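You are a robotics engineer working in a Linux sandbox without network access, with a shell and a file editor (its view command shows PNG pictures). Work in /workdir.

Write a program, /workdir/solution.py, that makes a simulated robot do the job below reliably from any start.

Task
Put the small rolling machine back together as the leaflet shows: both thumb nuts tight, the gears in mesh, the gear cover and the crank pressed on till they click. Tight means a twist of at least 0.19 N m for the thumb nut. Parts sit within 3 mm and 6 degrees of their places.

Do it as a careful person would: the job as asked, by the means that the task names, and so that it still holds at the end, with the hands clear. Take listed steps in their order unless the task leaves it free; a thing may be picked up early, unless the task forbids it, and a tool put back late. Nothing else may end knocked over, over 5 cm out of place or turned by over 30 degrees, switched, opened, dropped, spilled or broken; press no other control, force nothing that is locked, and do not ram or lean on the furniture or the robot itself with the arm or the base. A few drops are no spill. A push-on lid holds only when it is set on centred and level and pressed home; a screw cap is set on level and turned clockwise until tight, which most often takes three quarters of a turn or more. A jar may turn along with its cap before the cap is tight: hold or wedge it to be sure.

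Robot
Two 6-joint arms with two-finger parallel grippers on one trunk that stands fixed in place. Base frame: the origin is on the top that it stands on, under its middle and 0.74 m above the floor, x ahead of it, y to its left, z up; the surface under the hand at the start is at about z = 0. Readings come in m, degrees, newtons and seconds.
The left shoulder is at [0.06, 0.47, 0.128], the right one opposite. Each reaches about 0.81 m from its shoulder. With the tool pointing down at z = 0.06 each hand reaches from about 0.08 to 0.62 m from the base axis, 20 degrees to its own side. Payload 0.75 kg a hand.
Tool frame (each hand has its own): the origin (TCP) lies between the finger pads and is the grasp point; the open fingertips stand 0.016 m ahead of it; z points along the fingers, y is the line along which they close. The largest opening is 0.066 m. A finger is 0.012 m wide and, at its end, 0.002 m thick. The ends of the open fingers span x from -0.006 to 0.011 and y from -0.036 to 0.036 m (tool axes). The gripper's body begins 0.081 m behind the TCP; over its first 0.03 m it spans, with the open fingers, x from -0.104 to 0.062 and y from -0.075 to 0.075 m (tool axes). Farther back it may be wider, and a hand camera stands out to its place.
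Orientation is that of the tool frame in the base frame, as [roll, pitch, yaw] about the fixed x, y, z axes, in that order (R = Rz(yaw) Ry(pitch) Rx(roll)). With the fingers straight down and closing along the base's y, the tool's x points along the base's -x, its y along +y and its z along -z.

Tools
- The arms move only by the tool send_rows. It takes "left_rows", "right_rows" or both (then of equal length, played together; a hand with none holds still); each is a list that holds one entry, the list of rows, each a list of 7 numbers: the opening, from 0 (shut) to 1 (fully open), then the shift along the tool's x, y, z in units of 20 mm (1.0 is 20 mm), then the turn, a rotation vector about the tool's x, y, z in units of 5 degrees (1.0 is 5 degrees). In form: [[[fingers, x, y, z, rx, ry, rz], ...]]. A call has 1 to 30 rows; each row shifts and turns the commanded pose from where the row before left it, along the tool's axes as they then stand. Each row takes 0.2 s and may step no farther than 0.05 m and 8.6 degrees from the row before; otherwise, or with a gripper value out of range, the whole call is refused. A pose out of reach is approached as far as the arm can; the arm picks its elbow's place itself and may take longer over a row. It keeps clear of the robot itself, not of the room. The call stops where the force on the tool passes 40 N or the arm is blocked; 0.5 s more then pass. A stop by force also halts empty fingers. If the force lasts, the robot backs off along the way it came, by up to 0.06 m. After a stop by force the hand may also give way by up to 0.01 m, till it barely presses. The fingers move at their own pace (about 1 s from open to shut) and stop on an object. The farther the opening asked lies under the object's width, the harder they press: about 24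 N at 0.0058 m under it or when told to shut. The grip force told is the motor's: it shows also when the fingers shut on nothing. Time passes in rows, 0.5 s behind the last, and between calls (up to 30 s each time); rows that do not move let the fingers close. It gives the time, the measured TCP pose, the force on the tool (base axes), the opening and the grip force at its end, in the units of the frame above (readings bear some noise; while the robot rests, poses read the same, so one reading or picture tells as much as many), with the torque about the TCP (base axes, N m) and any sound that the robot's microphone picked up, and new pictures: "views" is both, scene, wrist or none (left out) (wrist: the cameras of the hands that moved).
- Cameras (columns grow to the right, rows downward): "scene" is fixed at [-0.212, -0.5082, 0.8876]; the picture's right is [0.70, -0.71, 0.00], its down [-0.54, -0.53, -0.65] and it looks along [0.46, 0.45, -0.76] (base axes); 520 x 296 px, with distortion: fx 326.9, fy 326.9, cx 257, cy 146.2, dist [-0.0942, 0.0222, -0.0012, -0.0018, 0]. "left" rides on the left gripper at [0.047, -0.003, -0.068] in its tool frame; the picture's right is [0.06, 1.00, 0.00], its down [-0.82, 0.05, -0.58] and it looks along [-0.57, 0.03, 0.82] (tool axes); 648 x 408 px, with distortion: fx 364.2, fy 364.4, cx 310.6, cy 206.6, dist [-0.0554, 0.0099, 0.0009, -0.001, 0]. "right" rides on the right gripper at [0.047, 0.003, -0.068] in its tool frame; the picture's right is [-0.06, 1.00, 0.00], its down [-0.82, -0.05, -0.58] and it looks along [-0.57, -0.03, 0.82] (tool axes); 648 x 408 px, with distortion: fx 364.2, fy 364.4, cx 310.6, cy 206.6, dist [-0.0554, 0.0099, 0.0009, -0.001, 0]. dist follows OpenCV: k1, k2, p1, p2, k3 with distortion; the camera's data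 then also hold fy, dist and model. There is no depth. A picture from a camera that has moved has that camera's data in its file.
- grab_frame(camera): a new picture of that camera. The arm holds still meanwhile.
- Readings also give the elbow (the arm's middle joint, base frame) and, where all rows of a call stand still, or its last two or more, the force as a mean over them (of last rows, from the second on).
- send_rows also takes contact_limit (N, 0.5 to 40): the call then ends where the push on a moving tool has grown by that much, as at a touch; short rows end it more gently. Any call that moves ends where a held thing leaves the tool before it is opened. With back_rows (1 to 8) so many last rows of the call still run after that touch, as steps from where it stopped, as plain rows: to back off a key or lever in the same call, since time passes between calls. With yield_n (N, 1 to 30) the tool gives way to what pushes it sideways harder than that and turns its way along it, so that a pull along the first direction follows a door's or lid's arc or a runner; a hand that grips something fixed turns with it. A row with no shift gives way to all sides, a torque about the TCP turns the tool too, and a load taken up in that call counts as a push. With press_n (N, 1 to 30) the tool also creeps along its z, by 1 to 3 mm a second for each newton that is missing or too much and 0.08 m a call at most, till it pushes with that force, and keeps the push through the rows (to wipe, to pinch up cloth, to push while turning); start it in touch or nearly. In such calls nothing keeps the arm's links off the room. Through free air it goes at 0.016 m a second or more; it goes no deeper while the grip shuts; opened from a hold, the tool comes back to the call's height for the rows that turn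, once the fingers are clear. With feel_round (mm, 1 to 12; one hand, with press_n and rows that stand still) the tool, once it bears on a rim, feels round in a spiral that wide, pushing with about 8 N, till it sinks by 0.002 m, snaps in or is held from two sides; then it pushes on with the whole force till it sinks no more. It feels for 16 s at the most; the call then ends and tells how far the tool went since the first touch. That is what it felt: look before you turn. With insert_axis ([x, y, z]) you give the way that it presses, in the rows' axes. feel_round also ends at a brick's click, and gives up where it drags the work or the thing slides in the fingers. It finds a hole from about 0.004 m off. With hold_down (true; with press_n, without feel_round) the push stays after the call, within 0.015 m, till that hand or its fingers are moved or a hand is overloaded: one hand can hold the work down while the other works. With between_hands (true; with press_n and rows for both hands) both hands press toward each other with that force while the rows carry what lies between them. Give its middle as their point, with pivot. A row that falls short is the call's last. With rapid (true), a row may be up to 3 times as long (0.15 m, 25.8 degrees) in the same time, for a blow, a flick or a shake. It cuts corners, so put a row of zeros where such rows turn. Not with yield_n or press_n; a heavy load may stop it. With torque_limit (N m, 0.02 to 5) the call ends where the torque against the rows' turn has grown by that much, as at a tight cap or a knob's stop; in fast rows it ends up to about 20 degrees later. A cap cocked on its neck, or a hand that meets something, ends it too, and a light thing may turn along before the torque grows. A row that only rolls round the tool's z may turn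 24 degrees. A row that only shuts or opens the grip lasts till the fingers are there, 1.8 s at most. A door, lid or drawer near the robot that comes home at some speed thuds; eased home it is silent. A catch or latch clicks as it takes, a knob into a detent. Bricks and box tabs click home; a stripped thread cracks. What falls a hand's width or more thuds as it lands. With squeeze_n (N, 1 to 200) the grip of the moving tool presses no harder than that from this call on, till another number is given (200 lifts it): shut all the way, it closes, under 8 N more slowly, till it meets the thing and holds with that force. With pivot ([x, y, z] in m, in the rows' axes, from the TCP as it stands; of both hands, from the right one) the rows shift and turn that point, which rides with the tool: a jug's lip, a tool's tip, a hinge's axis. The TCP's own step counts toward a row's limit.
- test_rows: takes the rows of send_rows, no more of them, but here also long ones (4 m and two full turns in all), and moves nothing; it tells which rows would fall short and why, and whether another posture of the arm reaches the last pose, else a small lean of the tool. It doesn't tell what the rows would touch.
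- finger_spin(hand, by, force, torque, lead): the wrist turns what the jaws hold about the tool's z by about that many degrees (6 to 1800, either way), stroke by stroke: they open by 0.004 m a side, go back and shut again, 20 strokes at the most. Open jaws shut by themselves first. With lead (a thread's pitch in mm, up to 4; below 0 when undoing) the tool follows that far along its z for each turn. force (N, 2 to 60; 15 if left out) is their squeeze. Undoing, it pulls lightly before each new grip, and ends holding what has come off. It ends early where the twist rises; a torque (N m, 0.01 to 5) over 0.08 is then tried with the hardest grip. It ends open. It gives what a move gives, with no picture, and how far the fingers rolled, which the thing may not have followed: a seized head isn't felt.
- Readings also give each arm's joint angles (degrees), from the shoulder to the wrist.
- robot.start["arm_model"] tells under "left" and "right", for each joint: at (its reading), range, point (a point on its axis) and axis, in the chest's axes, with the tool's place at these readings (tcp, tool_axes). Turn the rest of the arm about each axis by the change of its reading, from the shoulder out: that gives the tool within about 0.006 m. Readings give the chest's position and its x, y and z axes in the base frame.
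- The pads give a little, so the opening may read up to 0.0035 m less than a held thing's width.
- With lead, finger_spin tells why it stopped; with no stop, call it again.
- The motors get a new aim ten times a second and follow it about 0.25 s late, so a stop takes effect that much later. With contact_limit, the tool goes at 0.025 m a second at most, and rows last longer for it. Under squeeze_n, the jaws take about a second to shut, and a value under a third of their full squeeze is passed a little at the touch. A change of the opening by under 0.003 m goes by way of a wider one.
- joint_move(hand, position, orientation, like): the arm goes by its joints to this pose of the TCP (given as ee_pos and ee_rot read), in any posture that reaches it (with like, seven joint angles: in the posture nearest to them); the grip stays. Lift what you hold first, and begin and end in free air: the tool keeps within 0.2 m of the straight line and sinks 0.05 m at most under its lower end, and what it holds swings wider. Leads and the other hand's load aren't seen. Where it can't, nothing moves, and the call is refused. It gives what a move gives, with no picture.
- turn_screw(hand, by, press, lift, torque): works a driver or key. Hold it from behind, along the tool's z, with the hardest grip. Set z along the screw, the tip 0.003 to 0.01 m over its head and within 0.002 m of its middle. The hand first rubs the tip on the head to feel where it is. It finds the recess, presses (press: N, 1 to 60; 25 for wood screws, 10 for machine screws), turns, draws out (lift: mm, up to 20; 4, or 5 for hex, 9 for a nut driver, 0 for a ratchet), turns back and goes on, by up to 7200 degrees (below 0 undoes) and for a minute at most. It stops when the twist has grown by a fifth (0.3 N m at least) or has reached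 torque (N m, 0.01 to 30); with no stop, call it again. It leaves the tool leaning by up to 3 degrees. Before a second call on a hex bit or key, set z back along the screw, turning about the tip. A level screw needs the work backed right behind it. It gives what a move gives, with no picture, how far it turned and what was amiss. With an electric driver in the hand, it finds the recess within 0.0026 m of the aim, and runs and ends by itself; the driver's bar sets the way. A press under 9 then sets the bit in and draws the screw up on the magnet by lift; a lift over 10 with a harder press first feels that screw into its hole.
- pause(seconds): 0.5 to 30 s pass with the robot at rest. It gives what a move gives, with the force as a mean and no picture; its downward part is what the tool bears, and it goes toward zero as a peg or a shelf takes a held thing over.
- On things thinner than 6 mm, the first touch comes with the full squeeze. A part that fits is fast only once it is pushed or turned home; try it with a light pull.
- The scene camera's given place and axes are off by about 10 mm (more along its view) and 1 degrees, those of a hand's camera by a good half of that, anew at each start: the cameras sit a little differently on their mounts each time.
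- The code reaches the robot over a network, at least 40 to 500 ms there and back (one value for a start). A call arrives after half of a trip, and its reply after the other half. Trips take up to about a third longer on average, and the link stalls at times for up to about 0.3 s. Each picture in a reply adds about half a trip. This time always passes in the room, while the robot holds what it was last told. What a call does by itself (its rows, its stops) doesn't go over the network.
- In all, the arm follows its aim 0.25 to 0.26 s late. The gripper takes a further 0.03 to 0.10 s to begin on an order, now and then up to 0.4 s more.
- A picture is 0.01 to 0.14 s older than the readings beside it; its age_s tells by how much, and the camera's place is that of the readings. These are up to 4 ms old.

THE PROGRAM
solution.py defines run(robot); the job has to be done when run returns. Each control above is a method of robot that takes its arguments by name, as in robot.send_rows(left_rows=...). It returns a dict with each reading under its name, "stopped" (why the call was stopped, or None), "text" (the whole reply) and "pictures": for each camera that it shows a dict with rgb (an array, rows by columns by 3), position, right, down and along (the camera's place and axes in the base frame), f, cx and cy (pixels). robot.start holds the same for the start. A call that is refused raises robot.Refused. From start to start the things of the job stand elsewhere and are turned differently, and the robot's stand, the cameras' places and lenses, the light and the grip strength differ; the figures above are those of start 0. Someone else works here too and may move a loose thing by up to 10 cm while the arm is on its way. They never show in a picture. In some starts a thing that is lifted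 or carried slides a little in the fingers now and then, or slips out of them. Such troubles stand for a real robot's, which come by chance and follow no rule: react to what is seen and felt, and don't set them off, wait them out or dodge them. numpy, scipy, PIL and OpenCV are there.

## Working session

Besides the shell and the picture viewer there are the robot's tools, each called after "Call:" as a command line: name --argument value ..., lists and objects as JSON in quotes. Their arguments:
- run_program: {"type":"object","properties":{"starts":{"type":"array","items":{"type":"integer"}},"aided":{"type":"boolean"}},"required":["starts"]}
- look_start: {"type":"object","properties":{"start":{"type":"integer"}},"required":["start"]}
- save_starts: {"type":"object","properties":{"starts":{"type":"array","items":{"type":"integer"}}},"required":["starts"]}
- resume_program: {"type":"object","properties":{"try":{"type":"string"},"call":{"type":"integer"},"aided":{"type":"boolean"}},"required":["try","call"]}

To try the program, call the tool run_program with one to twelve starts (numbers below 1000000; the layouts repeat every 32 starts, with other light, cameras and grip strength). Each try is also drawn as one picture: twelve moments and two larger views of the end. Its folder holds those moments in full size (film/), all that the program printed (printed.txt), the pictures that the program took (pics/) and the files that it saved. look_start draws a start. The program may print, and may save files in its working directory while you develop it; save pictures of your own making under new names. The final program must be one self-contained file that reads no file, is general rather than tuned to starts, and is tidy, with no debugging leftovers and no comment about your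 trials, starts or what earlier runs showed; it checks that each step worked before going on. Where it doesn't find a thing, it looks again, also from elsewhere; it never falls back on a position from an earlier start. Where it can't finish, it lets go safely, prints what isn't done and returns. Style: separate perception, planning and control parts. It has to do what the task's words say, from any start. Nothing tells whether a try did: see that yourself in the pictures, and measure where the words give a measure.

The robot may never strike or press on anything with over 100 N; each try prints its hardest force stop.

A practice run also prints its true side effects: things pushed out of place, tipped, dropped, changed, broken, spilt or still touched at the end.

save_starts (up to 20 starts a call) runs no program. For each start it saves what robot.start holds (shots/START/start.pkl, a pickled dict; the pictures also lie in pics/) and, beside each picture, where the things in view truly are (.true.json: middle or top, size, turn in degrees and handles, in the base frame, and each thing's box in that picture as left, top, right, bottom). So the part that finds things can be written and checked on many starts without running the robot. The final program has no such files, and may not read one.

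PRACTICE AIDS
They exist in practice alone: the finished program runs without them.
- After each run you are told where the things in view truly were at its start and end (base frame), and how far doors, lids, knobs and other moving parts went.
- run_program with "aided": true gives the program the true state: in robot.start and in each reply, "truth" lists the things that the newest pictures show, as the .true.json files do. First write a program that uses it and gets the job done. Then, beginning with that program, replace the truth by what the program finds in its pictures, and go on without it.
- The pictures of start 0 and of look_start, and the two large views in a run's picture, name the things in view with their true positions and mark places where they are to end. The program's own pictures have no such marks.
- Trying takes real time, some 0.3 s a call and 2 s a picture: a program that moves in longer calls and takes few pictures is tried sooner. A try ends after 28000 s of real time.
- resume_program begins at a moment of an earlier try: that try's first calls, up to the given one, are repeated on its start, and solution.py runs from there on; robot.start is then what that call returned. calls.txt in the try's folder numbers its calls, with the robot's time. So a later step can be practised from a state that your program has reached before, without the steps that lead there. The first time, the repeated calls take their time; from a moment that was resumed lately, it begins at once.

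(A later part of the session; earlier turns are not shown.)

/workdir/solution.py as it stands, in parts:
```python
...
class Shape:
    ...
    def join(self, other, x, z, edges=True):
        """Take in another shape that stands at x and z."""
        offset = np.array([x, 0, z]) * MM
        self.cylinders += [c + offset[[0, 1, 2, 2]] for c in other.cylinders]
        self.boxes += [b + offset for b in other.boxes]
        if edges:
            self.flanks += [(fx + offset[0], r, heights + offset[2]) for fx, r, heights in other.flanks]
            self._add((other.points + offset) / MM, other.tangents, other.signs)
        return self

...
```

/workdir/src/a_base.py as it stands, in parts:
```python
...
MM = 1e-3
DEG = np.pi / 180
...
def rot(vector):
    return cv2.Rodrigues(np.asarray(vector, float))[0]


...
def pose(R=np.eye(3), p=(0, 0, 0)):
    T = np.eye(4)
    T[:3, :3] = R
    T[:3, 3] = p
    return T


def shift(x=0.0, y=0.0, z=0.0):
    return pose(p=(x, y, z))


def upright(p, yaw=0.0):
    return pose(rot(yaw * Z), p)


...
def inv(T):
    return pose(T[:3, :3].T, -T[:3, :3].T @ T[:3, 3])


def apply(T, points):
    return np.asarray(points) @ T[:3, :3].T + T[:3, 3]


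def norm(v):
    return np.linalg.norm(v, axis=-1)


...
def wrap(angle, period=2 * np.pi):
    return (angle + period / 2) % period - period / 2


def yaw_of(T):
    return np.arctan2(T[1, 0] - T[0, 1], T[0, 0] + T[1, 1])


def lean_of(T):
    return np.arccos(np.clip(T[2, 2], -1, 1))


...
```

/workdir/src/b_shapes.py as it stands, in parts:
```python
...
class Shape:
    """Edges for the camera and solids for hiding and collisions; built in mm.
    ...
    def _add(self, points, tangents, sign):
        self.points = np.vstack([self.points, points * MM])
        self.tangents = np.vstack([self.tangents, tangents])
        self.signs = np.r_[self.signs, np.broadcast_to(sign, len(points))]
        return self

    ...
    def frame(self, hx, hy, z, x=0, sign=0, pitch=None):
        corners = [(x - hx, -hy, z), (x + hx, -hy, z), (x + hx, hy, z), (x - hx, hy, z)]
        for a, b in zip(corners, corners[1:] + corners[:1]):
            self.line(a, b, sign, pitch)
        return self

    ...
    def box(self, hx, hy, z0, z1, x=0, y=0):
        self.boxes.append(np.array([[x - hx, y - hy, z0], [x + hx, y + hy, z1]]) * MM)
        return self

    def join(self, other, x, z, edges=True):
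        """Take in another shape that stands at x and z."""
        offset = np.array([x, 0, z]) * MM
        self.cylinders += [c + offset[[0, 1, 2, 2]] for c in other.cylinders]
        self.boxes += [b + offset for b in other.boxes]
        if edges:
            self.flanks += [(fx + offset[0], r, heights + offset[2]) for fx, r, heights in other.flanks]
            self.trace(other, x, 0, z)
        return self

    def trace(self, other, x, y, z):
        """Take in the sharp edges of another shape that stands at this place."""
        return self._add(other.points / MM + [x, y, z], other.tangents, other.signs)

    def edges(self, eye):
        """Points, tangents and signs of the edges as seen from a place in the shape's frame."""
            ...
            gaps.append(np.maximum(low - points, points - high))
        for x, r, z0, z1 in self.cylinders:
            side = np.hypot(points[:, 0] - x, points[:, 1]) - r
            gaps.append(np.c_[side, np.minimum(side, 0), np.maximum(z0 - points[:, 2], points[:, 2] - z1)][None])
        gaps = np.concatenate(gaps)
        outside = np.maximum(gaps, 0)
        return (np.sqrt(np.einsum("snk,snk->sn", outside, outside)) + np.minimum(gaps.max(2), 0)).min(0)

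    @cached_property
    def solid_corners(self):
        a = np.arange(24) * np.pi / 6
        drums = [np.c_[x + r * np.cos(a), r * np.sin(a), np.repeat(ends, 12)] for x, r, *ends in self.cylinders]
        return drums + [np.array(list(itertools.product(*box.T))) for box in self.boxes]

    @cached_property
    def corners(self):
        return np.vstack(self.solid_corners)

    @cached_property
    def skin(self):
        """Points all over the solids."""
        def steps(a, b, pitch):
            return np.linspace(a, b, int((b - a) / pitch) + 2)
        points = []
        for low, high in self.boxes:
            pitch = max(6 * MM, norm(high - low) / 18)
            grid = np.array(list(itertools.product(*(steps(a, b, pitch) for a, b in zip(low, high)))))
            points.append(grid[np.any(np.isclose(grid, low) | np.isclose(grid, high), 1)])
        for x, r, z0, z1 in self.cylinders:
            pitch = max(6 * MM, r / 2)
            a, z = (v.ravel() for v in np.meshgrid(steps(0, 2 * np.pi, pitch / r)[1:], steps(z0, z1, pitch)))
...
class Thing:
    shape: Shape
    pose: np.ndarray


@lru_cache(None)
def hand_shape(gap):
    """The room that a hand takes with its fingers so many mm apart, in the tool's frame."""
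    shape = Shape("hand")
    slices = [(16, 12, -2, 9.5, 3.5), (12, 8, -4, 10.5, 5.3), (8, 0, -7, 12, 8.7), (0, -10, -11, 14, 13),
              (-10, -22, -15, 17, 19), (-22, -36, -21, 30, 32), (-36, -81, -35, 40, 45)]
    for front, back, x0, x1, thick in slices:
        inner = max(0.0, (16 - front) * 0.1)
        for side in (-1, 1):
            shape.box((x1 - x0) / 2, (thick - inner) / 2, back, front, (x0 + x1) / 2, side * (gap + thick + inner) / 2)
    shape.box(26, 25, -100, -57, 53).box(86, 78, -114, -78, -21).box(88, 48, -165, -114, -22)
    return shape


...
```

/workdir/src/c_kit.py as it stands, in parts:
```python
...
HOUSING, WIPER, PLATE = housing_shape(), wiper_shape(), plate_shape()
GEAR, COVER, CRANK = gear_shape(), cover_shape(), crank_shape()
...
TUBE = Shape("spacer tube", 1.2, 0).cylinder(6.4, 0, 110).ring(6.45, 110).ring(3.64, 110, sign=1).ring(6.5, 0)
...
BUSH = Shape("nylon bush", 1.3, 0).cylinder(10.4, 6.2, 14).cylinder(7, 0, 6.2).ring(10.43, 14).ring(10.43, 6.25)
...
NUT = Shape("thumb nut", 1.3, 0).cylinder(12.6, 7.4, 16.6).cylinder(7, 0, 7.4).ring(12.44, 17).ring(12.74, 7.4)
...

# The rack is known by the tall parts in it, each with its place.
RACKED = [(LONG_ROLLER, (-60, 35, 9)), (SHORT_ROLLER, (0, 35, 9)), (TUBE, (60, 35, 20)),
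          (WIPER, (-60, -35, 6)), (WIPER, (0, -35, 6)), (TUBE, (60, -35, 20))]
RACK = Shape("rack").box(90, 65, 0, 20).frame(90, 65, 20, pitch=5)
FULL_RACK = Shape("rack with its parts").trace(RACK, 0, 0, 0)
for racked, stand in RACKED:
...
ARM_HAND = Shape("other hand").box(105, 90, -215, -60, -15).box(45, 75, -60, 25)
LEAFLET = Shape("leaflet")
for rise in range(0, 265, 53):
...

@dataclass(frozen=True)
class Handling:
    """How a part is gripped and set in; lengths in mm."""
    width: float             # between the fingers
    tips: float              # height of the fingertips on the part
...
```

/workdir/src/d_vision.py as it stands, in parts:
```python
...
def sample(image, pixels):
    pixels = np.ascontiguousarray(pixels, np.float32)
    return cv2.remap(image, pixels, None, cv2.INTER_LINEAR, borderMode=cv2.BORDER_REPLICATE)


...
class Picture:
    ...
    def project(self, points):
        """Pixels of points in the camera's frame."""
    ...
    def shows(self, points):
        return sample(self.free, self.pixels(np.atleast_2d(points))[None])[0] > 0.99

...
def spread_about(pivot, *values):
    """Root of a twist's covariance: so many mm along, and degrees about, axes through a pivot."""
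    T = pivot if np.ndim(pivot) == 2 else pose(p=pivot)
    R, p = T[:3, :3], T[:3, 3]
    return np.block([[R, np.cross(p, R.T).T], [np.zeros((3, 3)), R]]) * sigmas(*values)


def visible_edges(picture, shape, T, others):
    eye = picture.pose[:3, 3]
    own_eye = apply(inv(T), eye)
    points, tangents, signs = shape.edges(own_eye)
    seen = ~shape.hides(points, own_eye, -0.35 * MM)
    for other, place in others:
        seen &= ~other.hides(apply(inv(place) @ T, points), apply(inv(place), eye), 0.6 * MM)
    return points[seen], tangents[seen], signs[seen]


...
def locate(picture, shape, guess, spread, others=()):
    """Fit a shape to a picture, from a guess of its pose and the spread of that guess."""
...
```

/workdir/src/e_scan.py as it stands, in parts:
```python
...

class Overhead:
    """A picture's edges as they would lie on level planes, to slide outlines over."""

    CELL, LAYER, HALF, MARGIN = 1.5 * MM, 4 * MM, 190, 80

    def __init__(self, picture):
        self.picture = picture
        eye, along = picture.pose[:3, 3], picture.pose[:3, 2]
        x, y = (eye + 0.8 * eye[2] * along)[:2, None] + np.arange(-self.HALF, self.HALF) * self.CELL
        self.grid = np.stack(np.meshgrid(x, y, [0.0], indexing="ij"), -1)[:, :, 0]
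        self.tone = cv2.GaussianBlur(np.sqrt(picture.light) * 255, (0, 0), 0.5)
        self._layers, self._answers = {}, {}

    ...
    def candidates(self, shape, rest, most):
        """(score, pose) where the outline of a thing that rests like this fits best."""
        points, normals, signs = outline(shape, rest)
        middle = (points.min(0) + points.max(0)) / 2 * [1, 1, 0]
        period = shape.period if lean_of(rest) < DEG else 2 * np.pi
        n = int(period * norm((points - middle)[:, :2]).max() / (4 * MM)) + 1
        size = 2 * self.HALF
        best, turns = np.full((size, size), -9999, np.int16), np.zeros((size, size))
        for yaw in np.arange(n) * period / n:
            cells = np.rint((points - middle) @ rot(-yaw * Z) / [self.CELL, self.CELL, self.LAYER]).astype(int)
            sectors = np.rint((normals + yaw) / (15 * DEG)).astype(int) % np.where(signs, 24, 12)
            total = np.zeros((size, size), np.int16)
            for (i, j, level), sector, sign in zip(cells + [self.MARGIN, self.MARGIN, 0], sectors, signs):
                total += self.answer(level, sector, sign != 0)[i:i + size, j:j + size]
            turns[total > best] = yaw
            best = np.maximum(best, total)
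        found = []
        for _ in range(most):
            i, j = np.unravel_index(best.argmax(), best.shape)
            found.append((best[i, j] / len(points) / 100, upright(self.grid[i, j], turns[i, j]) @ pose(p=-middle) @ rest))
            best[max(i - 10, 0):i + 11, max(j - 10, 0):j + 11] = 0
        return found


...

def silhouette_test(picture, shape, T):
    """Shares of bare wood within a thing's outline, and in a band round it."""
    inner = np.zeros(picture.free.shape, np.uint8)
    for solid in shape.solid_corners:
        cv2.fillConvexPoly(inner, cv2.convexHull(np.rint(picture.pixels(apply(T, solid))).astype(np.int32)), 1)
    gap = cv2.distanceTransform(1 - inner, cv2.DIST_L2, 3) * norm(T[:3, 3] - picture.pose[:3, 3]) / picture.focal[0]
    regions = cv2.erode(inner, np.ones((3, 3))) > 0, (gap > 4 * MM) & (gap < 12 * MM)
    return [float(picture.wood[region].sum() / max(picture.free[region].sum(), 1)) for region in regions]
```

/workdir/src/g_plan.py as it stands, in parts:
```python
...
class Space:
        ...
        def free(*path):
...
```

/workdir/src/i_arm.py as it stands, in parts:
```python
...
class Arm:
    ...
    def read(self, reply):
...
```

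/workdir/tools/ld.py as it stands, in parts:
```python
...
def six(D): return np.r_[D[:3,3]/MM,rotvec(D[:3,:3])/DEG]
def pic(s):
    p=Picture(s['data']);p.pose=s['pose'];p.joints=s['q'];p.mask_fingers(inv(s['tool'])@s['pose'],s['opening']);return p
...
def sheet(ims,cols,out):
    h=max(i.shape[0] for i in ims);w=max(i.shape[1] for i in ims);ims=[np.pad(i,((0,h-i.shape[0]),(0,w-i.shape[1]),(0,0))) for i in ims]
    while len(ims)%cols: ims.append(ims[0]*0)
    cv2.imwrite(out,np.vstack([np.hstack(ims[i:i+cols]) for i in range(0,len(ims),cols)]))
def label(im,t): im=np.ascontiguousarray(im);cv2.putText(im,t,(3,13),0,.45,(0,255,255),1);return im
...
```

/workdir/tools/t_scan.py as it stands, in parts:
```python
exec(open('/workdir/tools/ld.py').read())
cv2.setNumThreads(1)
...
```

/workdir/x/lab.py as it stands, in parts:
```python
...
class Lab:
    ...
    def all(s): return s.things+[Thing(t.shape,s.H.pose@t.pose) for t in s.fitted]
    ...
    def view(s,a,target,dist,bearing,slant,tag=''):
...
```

```bash
cd /workdir && python - <<'E'
s=open('src/b_shapes.py').read()
s=s.replace('''    def trace(self, other, x, y, z):
        """Take in the sharp edges of another shape that stands at this place."""
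        return self._add(other.points / MM + [x, y, z], other.tangents, other.signs)

''','').replace('''            self.trace(other, x, 0, z)
''','''            self._add((other.points + offset) / MM, other.tangents, other.signs)
''')
s=s.replace('''    shape: Shape
    pose: np.ndarray
''','''    shape: Shape
    pose: np.ndarray

    @property
    def middle(self):
        return apply(self.pose, (self.shape.corners.min(0) + self.shape.corners.max(0)) / 2)

    @property
    def skin(self):
        return apply(self.pose, self.shape.skin)

    def distance(self, points):
        return self.shape.distance(apply(inv(self.pose), np.atleast_2d(points)))

    def hides(self, points, eye):
        return self.shape.hides(apply(inv(self.pose), points), apply(inv(self.pose), eye), 0.6 * MM)
''')
open('src/b_shapes.py','w').write(s)
s=open('src/c_kit.py').read()
a=s.index('FULL_RACK = ');b=s.index('MAST = ')
s=s[:a]+s[b:]
s=s.replace('''# The rack is known by the tall parts in it, each with its place.
''','''# The tall parts wait in a rack, the others on the table or on a low rest.
''').replace('''RACK = Shape("rack").box(90, 65, 0, 20).frame(90, 65, 20, pitch=5)
''','''LOOSE = {HOUSING: 1, PLATE: 1, COVER: 1, CRANK: 1, GEAR: 2, BUSH: 2, NUT: 2}
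PLATE_REST = 12 * MM
RACK = Shape("rack").box(90, 65, 0, 20)
''')
a=s.index('LEAFLET = Shape');b=s.index('\n\n@dataclass(frozen=True)\nclass Handling')
s=s[:a]+'LEAFLET_HEIGHT, LEAFLET_LEAN = 0.265, 0.44\n'+s[b:]
open('src/c_kit.py','w').write(s)
s=open('src/d_vision.py').read()
s=s.replace('''    for other, place in others:
        seen &= ~other.hides(apply(inv(place) @ T, points), apply(inv(place), eye), 0.6 * MM)
''','''    for other in others:
        seen &= ~other.hides(apply(T, points), eye)
''')
s=s.replace('''    @cached_property
    def wood(self):
        """1 where the picture shows the colour of the table."""
        red, green, blue = cv2.split(cv2.GaussianBlur(self.light, (0, 0), 1.0) + 1e-3)
        red, blue = np.log(red / green), np.log(blue / green)
        return self.free * ((blue > -1.7) & (blue < -0.4) & (red > -0.25) & (red < 0.5) & (green > 0.03))
''','''    @cached_property
    def colours(self):
        """Where the picture shows bare wood, blue and black."""
        red, green, blue = cv2.split(cv2.GaussianBlur(self.light, (0, 0), 1.0) + 1e-3)
        red, blue = np.log(red / green), np.log(blue / green)
        masks = {"wood": (blue > -1.7) & (blue < -0.4) & (red > -0.25) & (red < 0.5) & (green > 0.03),
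                 "blue": (blue > 0.45) & (blue - red > 1.0), "black": (green < 0.07) & (blue > -0.7) & (blue < 0.45)}
        return {name: self.free * mask for name, mask in masks.items()}

    def colour_at(self, colour, points):
        """For a sheet of points: 1 where they look like this, and 1 where they are in view."""
        local = apply(inv(self.pose), points).astype(np.float32)
        pixels, ahead = self.project(local), local[..., 2] > 0.5 * norm(local)
        return sample(self.colours[colour], pixels) * ahead, sample(self.free, pixels) * ahead
''')
open('src/d_vision.py','w').write(s)

s=open('src/e_scan.py').read()
s=s.replace('''    def __init__(self, picture):
        self.picture = picture
        eye, along = picture.pose[:3, 3], picture.pose[:3, 2]
        x, y = (eye + 0.8 * eye[2] * along)[:2, None] + np.arange(-self.HALF, self.HALF) * self.CELL
        self.grid = np.stack(np.meshgrid(x, y, [0.0], indexing="ij"), -1)[:, :, 0]
''','''    def __init__(self, picture):
        self.picture = picture
        eye, along = picture.pose[:3, 3], picture.pose[:3, 2]
        self.grid = sheet_of(*(eye + 0.8 * eye[2] * along)[:2, None] + np.arange(-self.HALF, self.HALF) * self.CELL)
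        wood, seen = (cv2.blur(image, (61, 61)) for image in picture.colour_at("wood", self.grid))
        self.on_table = wood > 0.2 * seen + 0.02
''').replace('''class Overhead:''','''def sheet_of(xs, ys):
    """A grid of points on the table."""
    return np.stack(np.meshgrid(xs, ys, [0.0], indexing="ij"), -1)[:, :, 0]


class Overhead:''')
s=s.replace('''        found = []
        for _ in range(most):''','''        best, found = best * self.on_table, []
        for _ in range(most):''')
a=s.index('def silhouette_test')
s=s[:a]+'''def stands_free(picture, thing):
    """Whether a thing is mostly in view, with bare wood round it."""
    if picture.shows(apply(thing.pose, thing.shape.points)).mean() < 0.6:
        return False
    outside = np.ones(picture.free.shape, np.uint8)
    for solid in thing.shape.solid_corners:
        pixels = np.rint(picture.pixels(apply(thing.pose, solid))).astype(np.int32)
        cv2.fillConvexPoly(outside, cv2.convexHull(pixels), 0)
    gap = cv2.distanceTransform(outside, cv2.DIST_L2, 3) * norm(thing.middle - picture.pose[:3, 3]) / picture.focal[0]
    band = (gap > 4 * MM) & (gap < 12 * MM)
    return picture.colours["wood"][band].sum() > 0.35 * picture.free[band].sum()


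def rest_spread(shape, T, across, up=1.5, lean=0.4):
    """The spread of a resting thing whose place is known to so many mm."""
    turn = 0 if shape.period == 0 and lean_of(T) < DEG else 8 if shape is GEAR else 3
    return spread_about(inv(T) @ pose(p=T[:3, 3]), across, across, up, lean, lean, turn)


def sightings(overhead, shape, rest, known=(), rough=False):
    """Fits of the things of one shape that a picture seems to show, apart from known things."""
    picture, fits = overhead.picture, []
    for score, T in overhead.candidates(shape, rest, 2 if shape.corners.max() > 0.03 else 5):
        thing = Thing(shape, T)
        if score < 0.33 or any(other.distance(thing.middle) < 5 * MM for other in known) \\
                or not stands_free(picture, thing):
            continue
        spread = rest_spread(shape, T, 3, 8, 2) if rough else rest_spread(shape, T, 2.5)
        guesses = [T, T @ upright((0, 0, 0), np.pi)] if len(shape.flanks) > 1 and shape is not CRANK else [T]
        fits.append(max((locate(picture, shape, guess, spread, known) for guess in guesses), key=lambda f: f.support))
    return [fit for fit in fits if fit.support > 0.62]


class Search:
    """Gathers the sightings of wanted things from many pictures and weighs them."""

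    SURE, LIKELY = 0.55, 0.12

    def __init__(self, wanted, rests, known=()):
        self.wanted, self.rests, self.known = wanted, rests, list(known)
        self.hunches = []

    def add(self, picture):
        overhead, sure = Overhead(picture), self.found(self.SURE)
        for shape in self.missing(self.SURE):
            for rest in self.rests(shape):
                for fit in sightings(overhead, shape, rest, self.known + sure):
                    thing, merit = Thing(shape, fit.pose), fit.support - 0.6
                    quality = merit / norm(thing.middle - picture.pose[:3, 3]) ** 2
                    self.hunches.append((thing, merit, quality))

    def found(self, least=LIKELY):
        """The things that were seen well enough, no two in one place and no more than are wanted."""
        def total(thing):
            return sum(merit for other, merit, _ in self.hunches
                       if other.shape is thing.shape and norm(other.middle - thing.middle) < 15 * MM)

        chosen = []
        for thing, _, quality in sorted(self.hunches, key=lambda hunch: (-round(total(hunch[0]), 6), -hunch[2])):
            room = sum(other.shape is thing.shape for other in chosen) < self.wanted[thing.shape]
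            if room and total(thing) >= least and all(other.distance(thing.middle) > 5 * MM for other in chosen):
                chosen.append(thing)
        return chosen

    def missing(self, least=LIKELY):
        shapes = [thing.shape for thing in self.found(least)]
        return [shape for shape, count in self.wanted.items() if shapes.count(shape) < count]


def rack_guesses(pictures, racked):
    """Likely poses of the rack, from where blue wipers and black tubes stand."""
    cell, margin = 3 * MM, 30
    grid = sheet_of(np.arange(-0.1, 0.65, cell), np.arange(-0.3, 0.7, cell))
    columns = {}
    for shape, colour in ((WIPER, "blue"), (TUBE, "black")):
        hits, seen = np.sum([picture.colour_at(colour, grid + z * Z)
                             for picture in pictures for z in (0.035, 0.065, 0.095, 0.12)], 0)
        columns[shape] = np.pad(cv2.dilate(hits / (seen + 3), np.ones((3, 3))), margin)
    guesses = []
    for yaw in np.arange(0, 360, 2) * DEG:
        total = 0
        for shape, place in racked:
            if shape in columns:
                i, j = np.rint(rot(yaw * Z) @ place * MM / cell).astype(int)[:2] + margin
                total = total + columns[shape][i:i + grid.shape[0], j:j + grid.shape[1]] * (1 + (shape is WIPER))
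        guesses.append((np.max(total), upright(grid.reshape(-1, 3)[np.argmax(total)], yaw)))
    chosen = []
    for _, T in sorted(guesses, key=lambda guess: -guess[0]):
        if all(abs(wrap(yaw_of(T) - yaw_of(other))) > 20 * DEG for other in chosen):
            chosen.append(T)
    return chosen[:3]


class TableMap:
    """Where the pictures have shown bare table, and what follows for wall, leaflets and clutter."""

    CELL = 4 * MM
    XS, YS = np.arange(-0.2, 0.8, CELL), np.arange(-0.8, 0.8, CELL)
    NEAREST_LEAFLET, NEAREST_WALL = 0.41, 0.57

    def __init__(self):
        self.grid = sheet_of(self.XS, self.YS)
        self.wood, self.seen = np.zeros((2,) + self.grid.shape[:2])

    def add(self, picture, things):
        wood, seen = picture.colour_at("wood", self.grid)
        eye = picture.pose[:3, 3]
        seen *= norm(self.grid - eye) < 0.52
        cells = seen > 0
        for thing in things:
            seen[cells] *= ~thing.hides(self.grid[cells], eye)
        self.wood += wood * seen
        self.seen += seen

    def covered(self, things, margin):
        """The cells under things or within a margin of them."""
        image = np.zeros(self.wood.shape, np.uint8)
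        for thing in things:
            cells = (apply(thing.pose, thing.shape.corners)[:, 1::-1] - [self.YS[0], self.XS[0]]) / self.CELL
            cv2.fillConvexPoly(image, cv2.convexHull(np.rint(cells).astype(np.int32)), 1)
        return cv2.distanceTransform(1 - image, cv2.DIST_L2, 3) * self.CELL <= margin

    def clear(self, things):
        """Count the places of these things as table: they are allowed for as things."""
        cells = self.covered(things, 16 * MM)
        self.wood[cells] = self.seen[cells] = 1

    @property
    def bare(self):
        return self.wood > 0.4 * self.seen + 0.3

    def wall(self):
        """How far to the left the table is known to reach."""
        bare = cv2.morphologyEx(self.bare.astype(np.uint8), cv2.MORPH_OPEN, np.ones((5, 5)))
        rows = bare[(self.XS > 0.15) & (self.XS < 0.6)].sum(0) >= 15
        return max(self.NEAREST_WALL, self.YS[rows].max(initial=0))

    def leaflet_front(self):
        """For each y, the x at which a leaflet may begin."""
        bare = cv2.morphologyEx(self.bare.astype(np.uint8), cv2.MORPH_OPEN, np.ones((5, 5)))
        bare[self.XS < self.NEAREST_LEAFLET] = 1
        blocked = cv2.dilate(bare, np.ones((12, 1)), anchor=(0, 0)) == 0
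        blocked[-1] = True
        return self.XS[blocked.argmax(0)]

    def obstacles(self):
        """Points on the leaning leaflets, and over whatever else is not bare table."""
        front = self.leaflet_front()
        foot = np.c_[cv2.erode(front[None], np.ones((1, 3)))[0], self.YS, 0 * front][::3]
        leaflets = [foot + z * np.array([LEAFLET_LEAN, 0, 1]) for z in np.linspace(0, LEAFLET_HEIGHT, 15)]
        strange = cv2.erode(((self.seen > 0.5) & ~self.bare).astype(np.uint8), np.ones((2, 2))) > 0
        strange &= (self.XS[:, None] < front - 0.01) & (self.XS[:, None] > 0.0) & (self.YS < -0.25)
        low = self.grid[::2, ::2][strange[::2, ::2]]
        far = sheet_of(np.arange(0.17, 0.45, 0.025), np.arange(-0.8, -0.42, 0.025)).reshape(-1, 3)
        return np.vstack(leaflets + [low + z * Z for z in (0.015, 0.04)] + [far + z * Z for z in (0.07, 0.115)])
'''
open('src/e_scan.py','w').write(s)
s=open('tools/ld.py').read()
s+='''
def truths(S):
    T=[]
    for s in S:
        for t in s['truth']:
            if 'centre' in t and not any(u['name']==t['name'] and norm(np.subtract(u['centre'],t['centre']))<.005 for u in T): T.append(t)
    tr={}
    for t in T: tr.setdefault(t['name'],[]).append(upright([*t['centre'][:2],t['foot_top_z'][0]],t['yaw']*DEG)@shift(-.0327*(t['name']=='crank')))
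    return tr
'''
open('tools/ld.py','w').write(s)
E
cat > tools/t_search.py <<'E'
exec(open('/workdir/tools/ld.py').read())
cv2.setNumThreads(1);ims=[]
for st in map(int,sys.argv[1:]):
    S=pickle.load(open(f'runs/031_start{st}/shots.pkl','rb'));tr=truths(S)
    P=[pic(s) for s in S[4:] if s['side']=='left'];t0=time.time()
    se=Search(LOOSE,lambda sh:[shift(z=PLATE_REST*(sh is PLATE))])
    for p in P: se.add(p)
    t1=time.time();F=se.found()
    print(st,'t %.1f'%(t1-t0),'miss',[s.name for s in se.missing()],'unsure',[s.name for s in se.missing(.55)],[(f.shape.name[:7],int(min(norm(f.pose[:3,3]-Q[:3,3]) for Q in tr[f.shape.name])/MM)) for f in F])
    G=rack_guesses(P,RACKED);R=tr['long roller'][0]@shift(.06,-.035,-.009);print('   rack',six(inv(R)@G[0]),'t %.1f'%(time.time()-t1))
    for g in G:
        th=[Thing(sh,g@pose(p=np.array(pl)*MM)) for sh,pl in RACKED]+[Thing(RACK,g)];o=[]
        for t in th[:6]:
            p=max(P,key=lambda p:p.shows(t.skin).mean()/norm(p.pose[:3,3]-t.middle)**.3);f=locate(p,t.shape,t.pose,rest_spread(t.shape,t.pose,4,1,1),[x for x in th if x is not t]);o.append(round(f.support,2))
        print('     ',o)
    tm=TableMap();t1=time.time();th=F+[Thing(RACK,G[0])]+[Thing(sh,G[0]@pose(p=np.array(pl)*MM)) for sh,pl in RACKED]
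    for s in S[4:]: tm.add(pic(s),th)
    tm.clear(th);ob=tm.obstacles();print('   wall',tm.wall(),len(ob),'t %.1f'%(time.time()-t1))
    im=np.dstack([0*tm.wood,tm.bare*200,(~tm.bare)*(tm.seen>.5)*200]).astype(np.uint8)
    for q in ob[(ob[:,2]<.016)]: im[int((q[0]+.2)/.004+.5),int((q[1]+.8)/.004+.5)]=255
    ims.append(label(im[::-1,::-1],str(st)))
sheet(ims,4,'v/a.png')
E
python tools/t_search.py 0 12 19 22 24 26 31
```

```text
0 t 7.1 miss [] unsure ['side plate', 'gear cover', 'nylon bush'] [('brass g', 1), ('thumb n', 3), ('crank', 3), ('thumb n', 4), ('nylon b', 2), ('end hou', 1), ('brass g', 3), ('side pl', 3), ('gear co', 2), ('nylon b', 3)]
   rack [3.75 2.49 0.   0.   0.   0.  ] t 0.6
      [0.77, 0.75, 0.86, 0.71, 0.87, 0.96]
      [0.25, 0.15, 0.0, 0.87, 0.7, 0.28]
      [0.38, 0.3, 0.24, 0.6, 0.74, 0.34]
   wall 0.5800000000000012 3020 t 1.0
12 t 10.0 miss ['gear cover', 'thumb nut'] unsure ['end housing', 'gear cover', 'thumb nut'] [('thumb n', 10), ('brass g', 11), ('side pl', 13), ('nylon b', 11), ('brass g', 13), ('nylon b', 10), ('crank', 13), ('end hou', 9)]
   rack [-6.47  0.13  0.    0.    0.    5.  ] t 0.6
      [0.7, 0.78, 1.0, 0.85, 0.89, 0.89]
      [0.42, 0.29, 0.09, 0.44, 0.2, 0.19]
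      [0.18, 0.11, 0.0, 0.94, 0.84, 0.13]
   wall 0.6880000000000013 2612 t 0.8
19 t 8.4 miss [] unsure ['nylon bush', 'thumb nut'] [('nylon b', 10), ('gear co', 11), ('brass g', 12), ('side pl', 12), ('brass g', 10), ('end hou', 9), ('thumb n', 8), ('crank', 11), ('nylon b', 10), ('thumb n', 11)]
   rack [ 413.44  -31.49    0.     -0.     -0.   -103.  ] t 0.6
      [0.17, 0.21, 0.13, 0.12, 0.14, 0.36]
      [0.0, 0.0, 0.32, 0.0, 0.22, 0.13]
      [0.1, 0.36, 0.14, 0.31, 0.19, 0.23]
   wall 0.6240000000000012 2556 t 1.0
22 t 5.2 miss ['thumb nut'] unsure ['gear cover', 'thumb nut'] [('nylon b', 8), ('side pl', 12), ('brass g', 11), ('crank', 9), ('brass g', 12), ('end hou', 10), ('nylon b', 7), ('thumb n', 14), ('gear co', 14)]
   rack [-3.83  4.96  0.    0.    0.    2.  ] t 0.5
      [0.75, 0.86, 0.97, 0.62, 0.86, 0.86]
      [0.24, 0.08, 0.0, 0.83, 0.61, 0.0]
      [0.21, 0.24, 0.25, 0.63, 0.26, 0.0]
   wall 0.5880000000000012 2468 t 0.8
24 t 9.0 miss [] unsure [] [('side pl', 12), ('brass g', 9), ('crank', 8), ('gear co', 9), ('brass g', 11), ('nylon b', 9), ('end hou', 10), ('nylon b', 9), ('thumb n', 9), ('thumb n', 13)]
   rack [-3.9   1.93  0.    0.    0.   -1.  ] t 0.6
      [0.72, 0.72, 0.88, 0.8, 0.95, 0.89]
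      [0.23, 0.29, 0.31, 0.99, 0.77, 0.62]
      [0.26, 0.19, 0.21, 0.99, 0.78, 0.45]
   wall 0.5880000000000012 2482 t 1.0
26 t 8.2 miss [] unsure ['brass gear', 'nylon bush', 'thumb nut'] [('gear co', 11), ('side pl', 11), ('thumb n', 10), ('brass g', 12), ('end hou', 4), ('crank', 9), ('brass g', 11), ('nylon b', 12), ('thumb n', 12), ('nylon b', 11)]
   rack [ 7.14 -8.59  0.    0.    0.   -4.  ] t 0.6
      [0.66, 0.65, 0.9, 0.91, 0.86, 0.91]
      [0.25, 0.24, 0.18, 0.74, 0.9, 0.2]
      [0.23, 0.3, 0.23, 0.7, 0.81, 0.13]
   wall 0.6240000000000012 2484 t 1.0
31 t 9.5 miss ['brass gear'] unsure ['end housing', 'crank', 'brass gear', 'nylon bush'] [('thumb n', 1), ('side pl', 3), ('gear co', 3), ('brass g', 3), ('thumb n', 6), ('nylon b', 4), ('crank', 5), ('nylon b', 6), ('end hou', 2)]
   rack [-5.  0.  0.  0.  0. -4.] t 0.5
      [0.88, 0.81, 0.98, 0.65, 0.82, 0.92]
      [0.23, 0.0, 0.0, 0.82, 0.64, 0.25]
      [0.22, 0.68, 0.8, 0.49, 0.79, 0.89]
   wall 0.5840000000000012 2496 t 0.9
```

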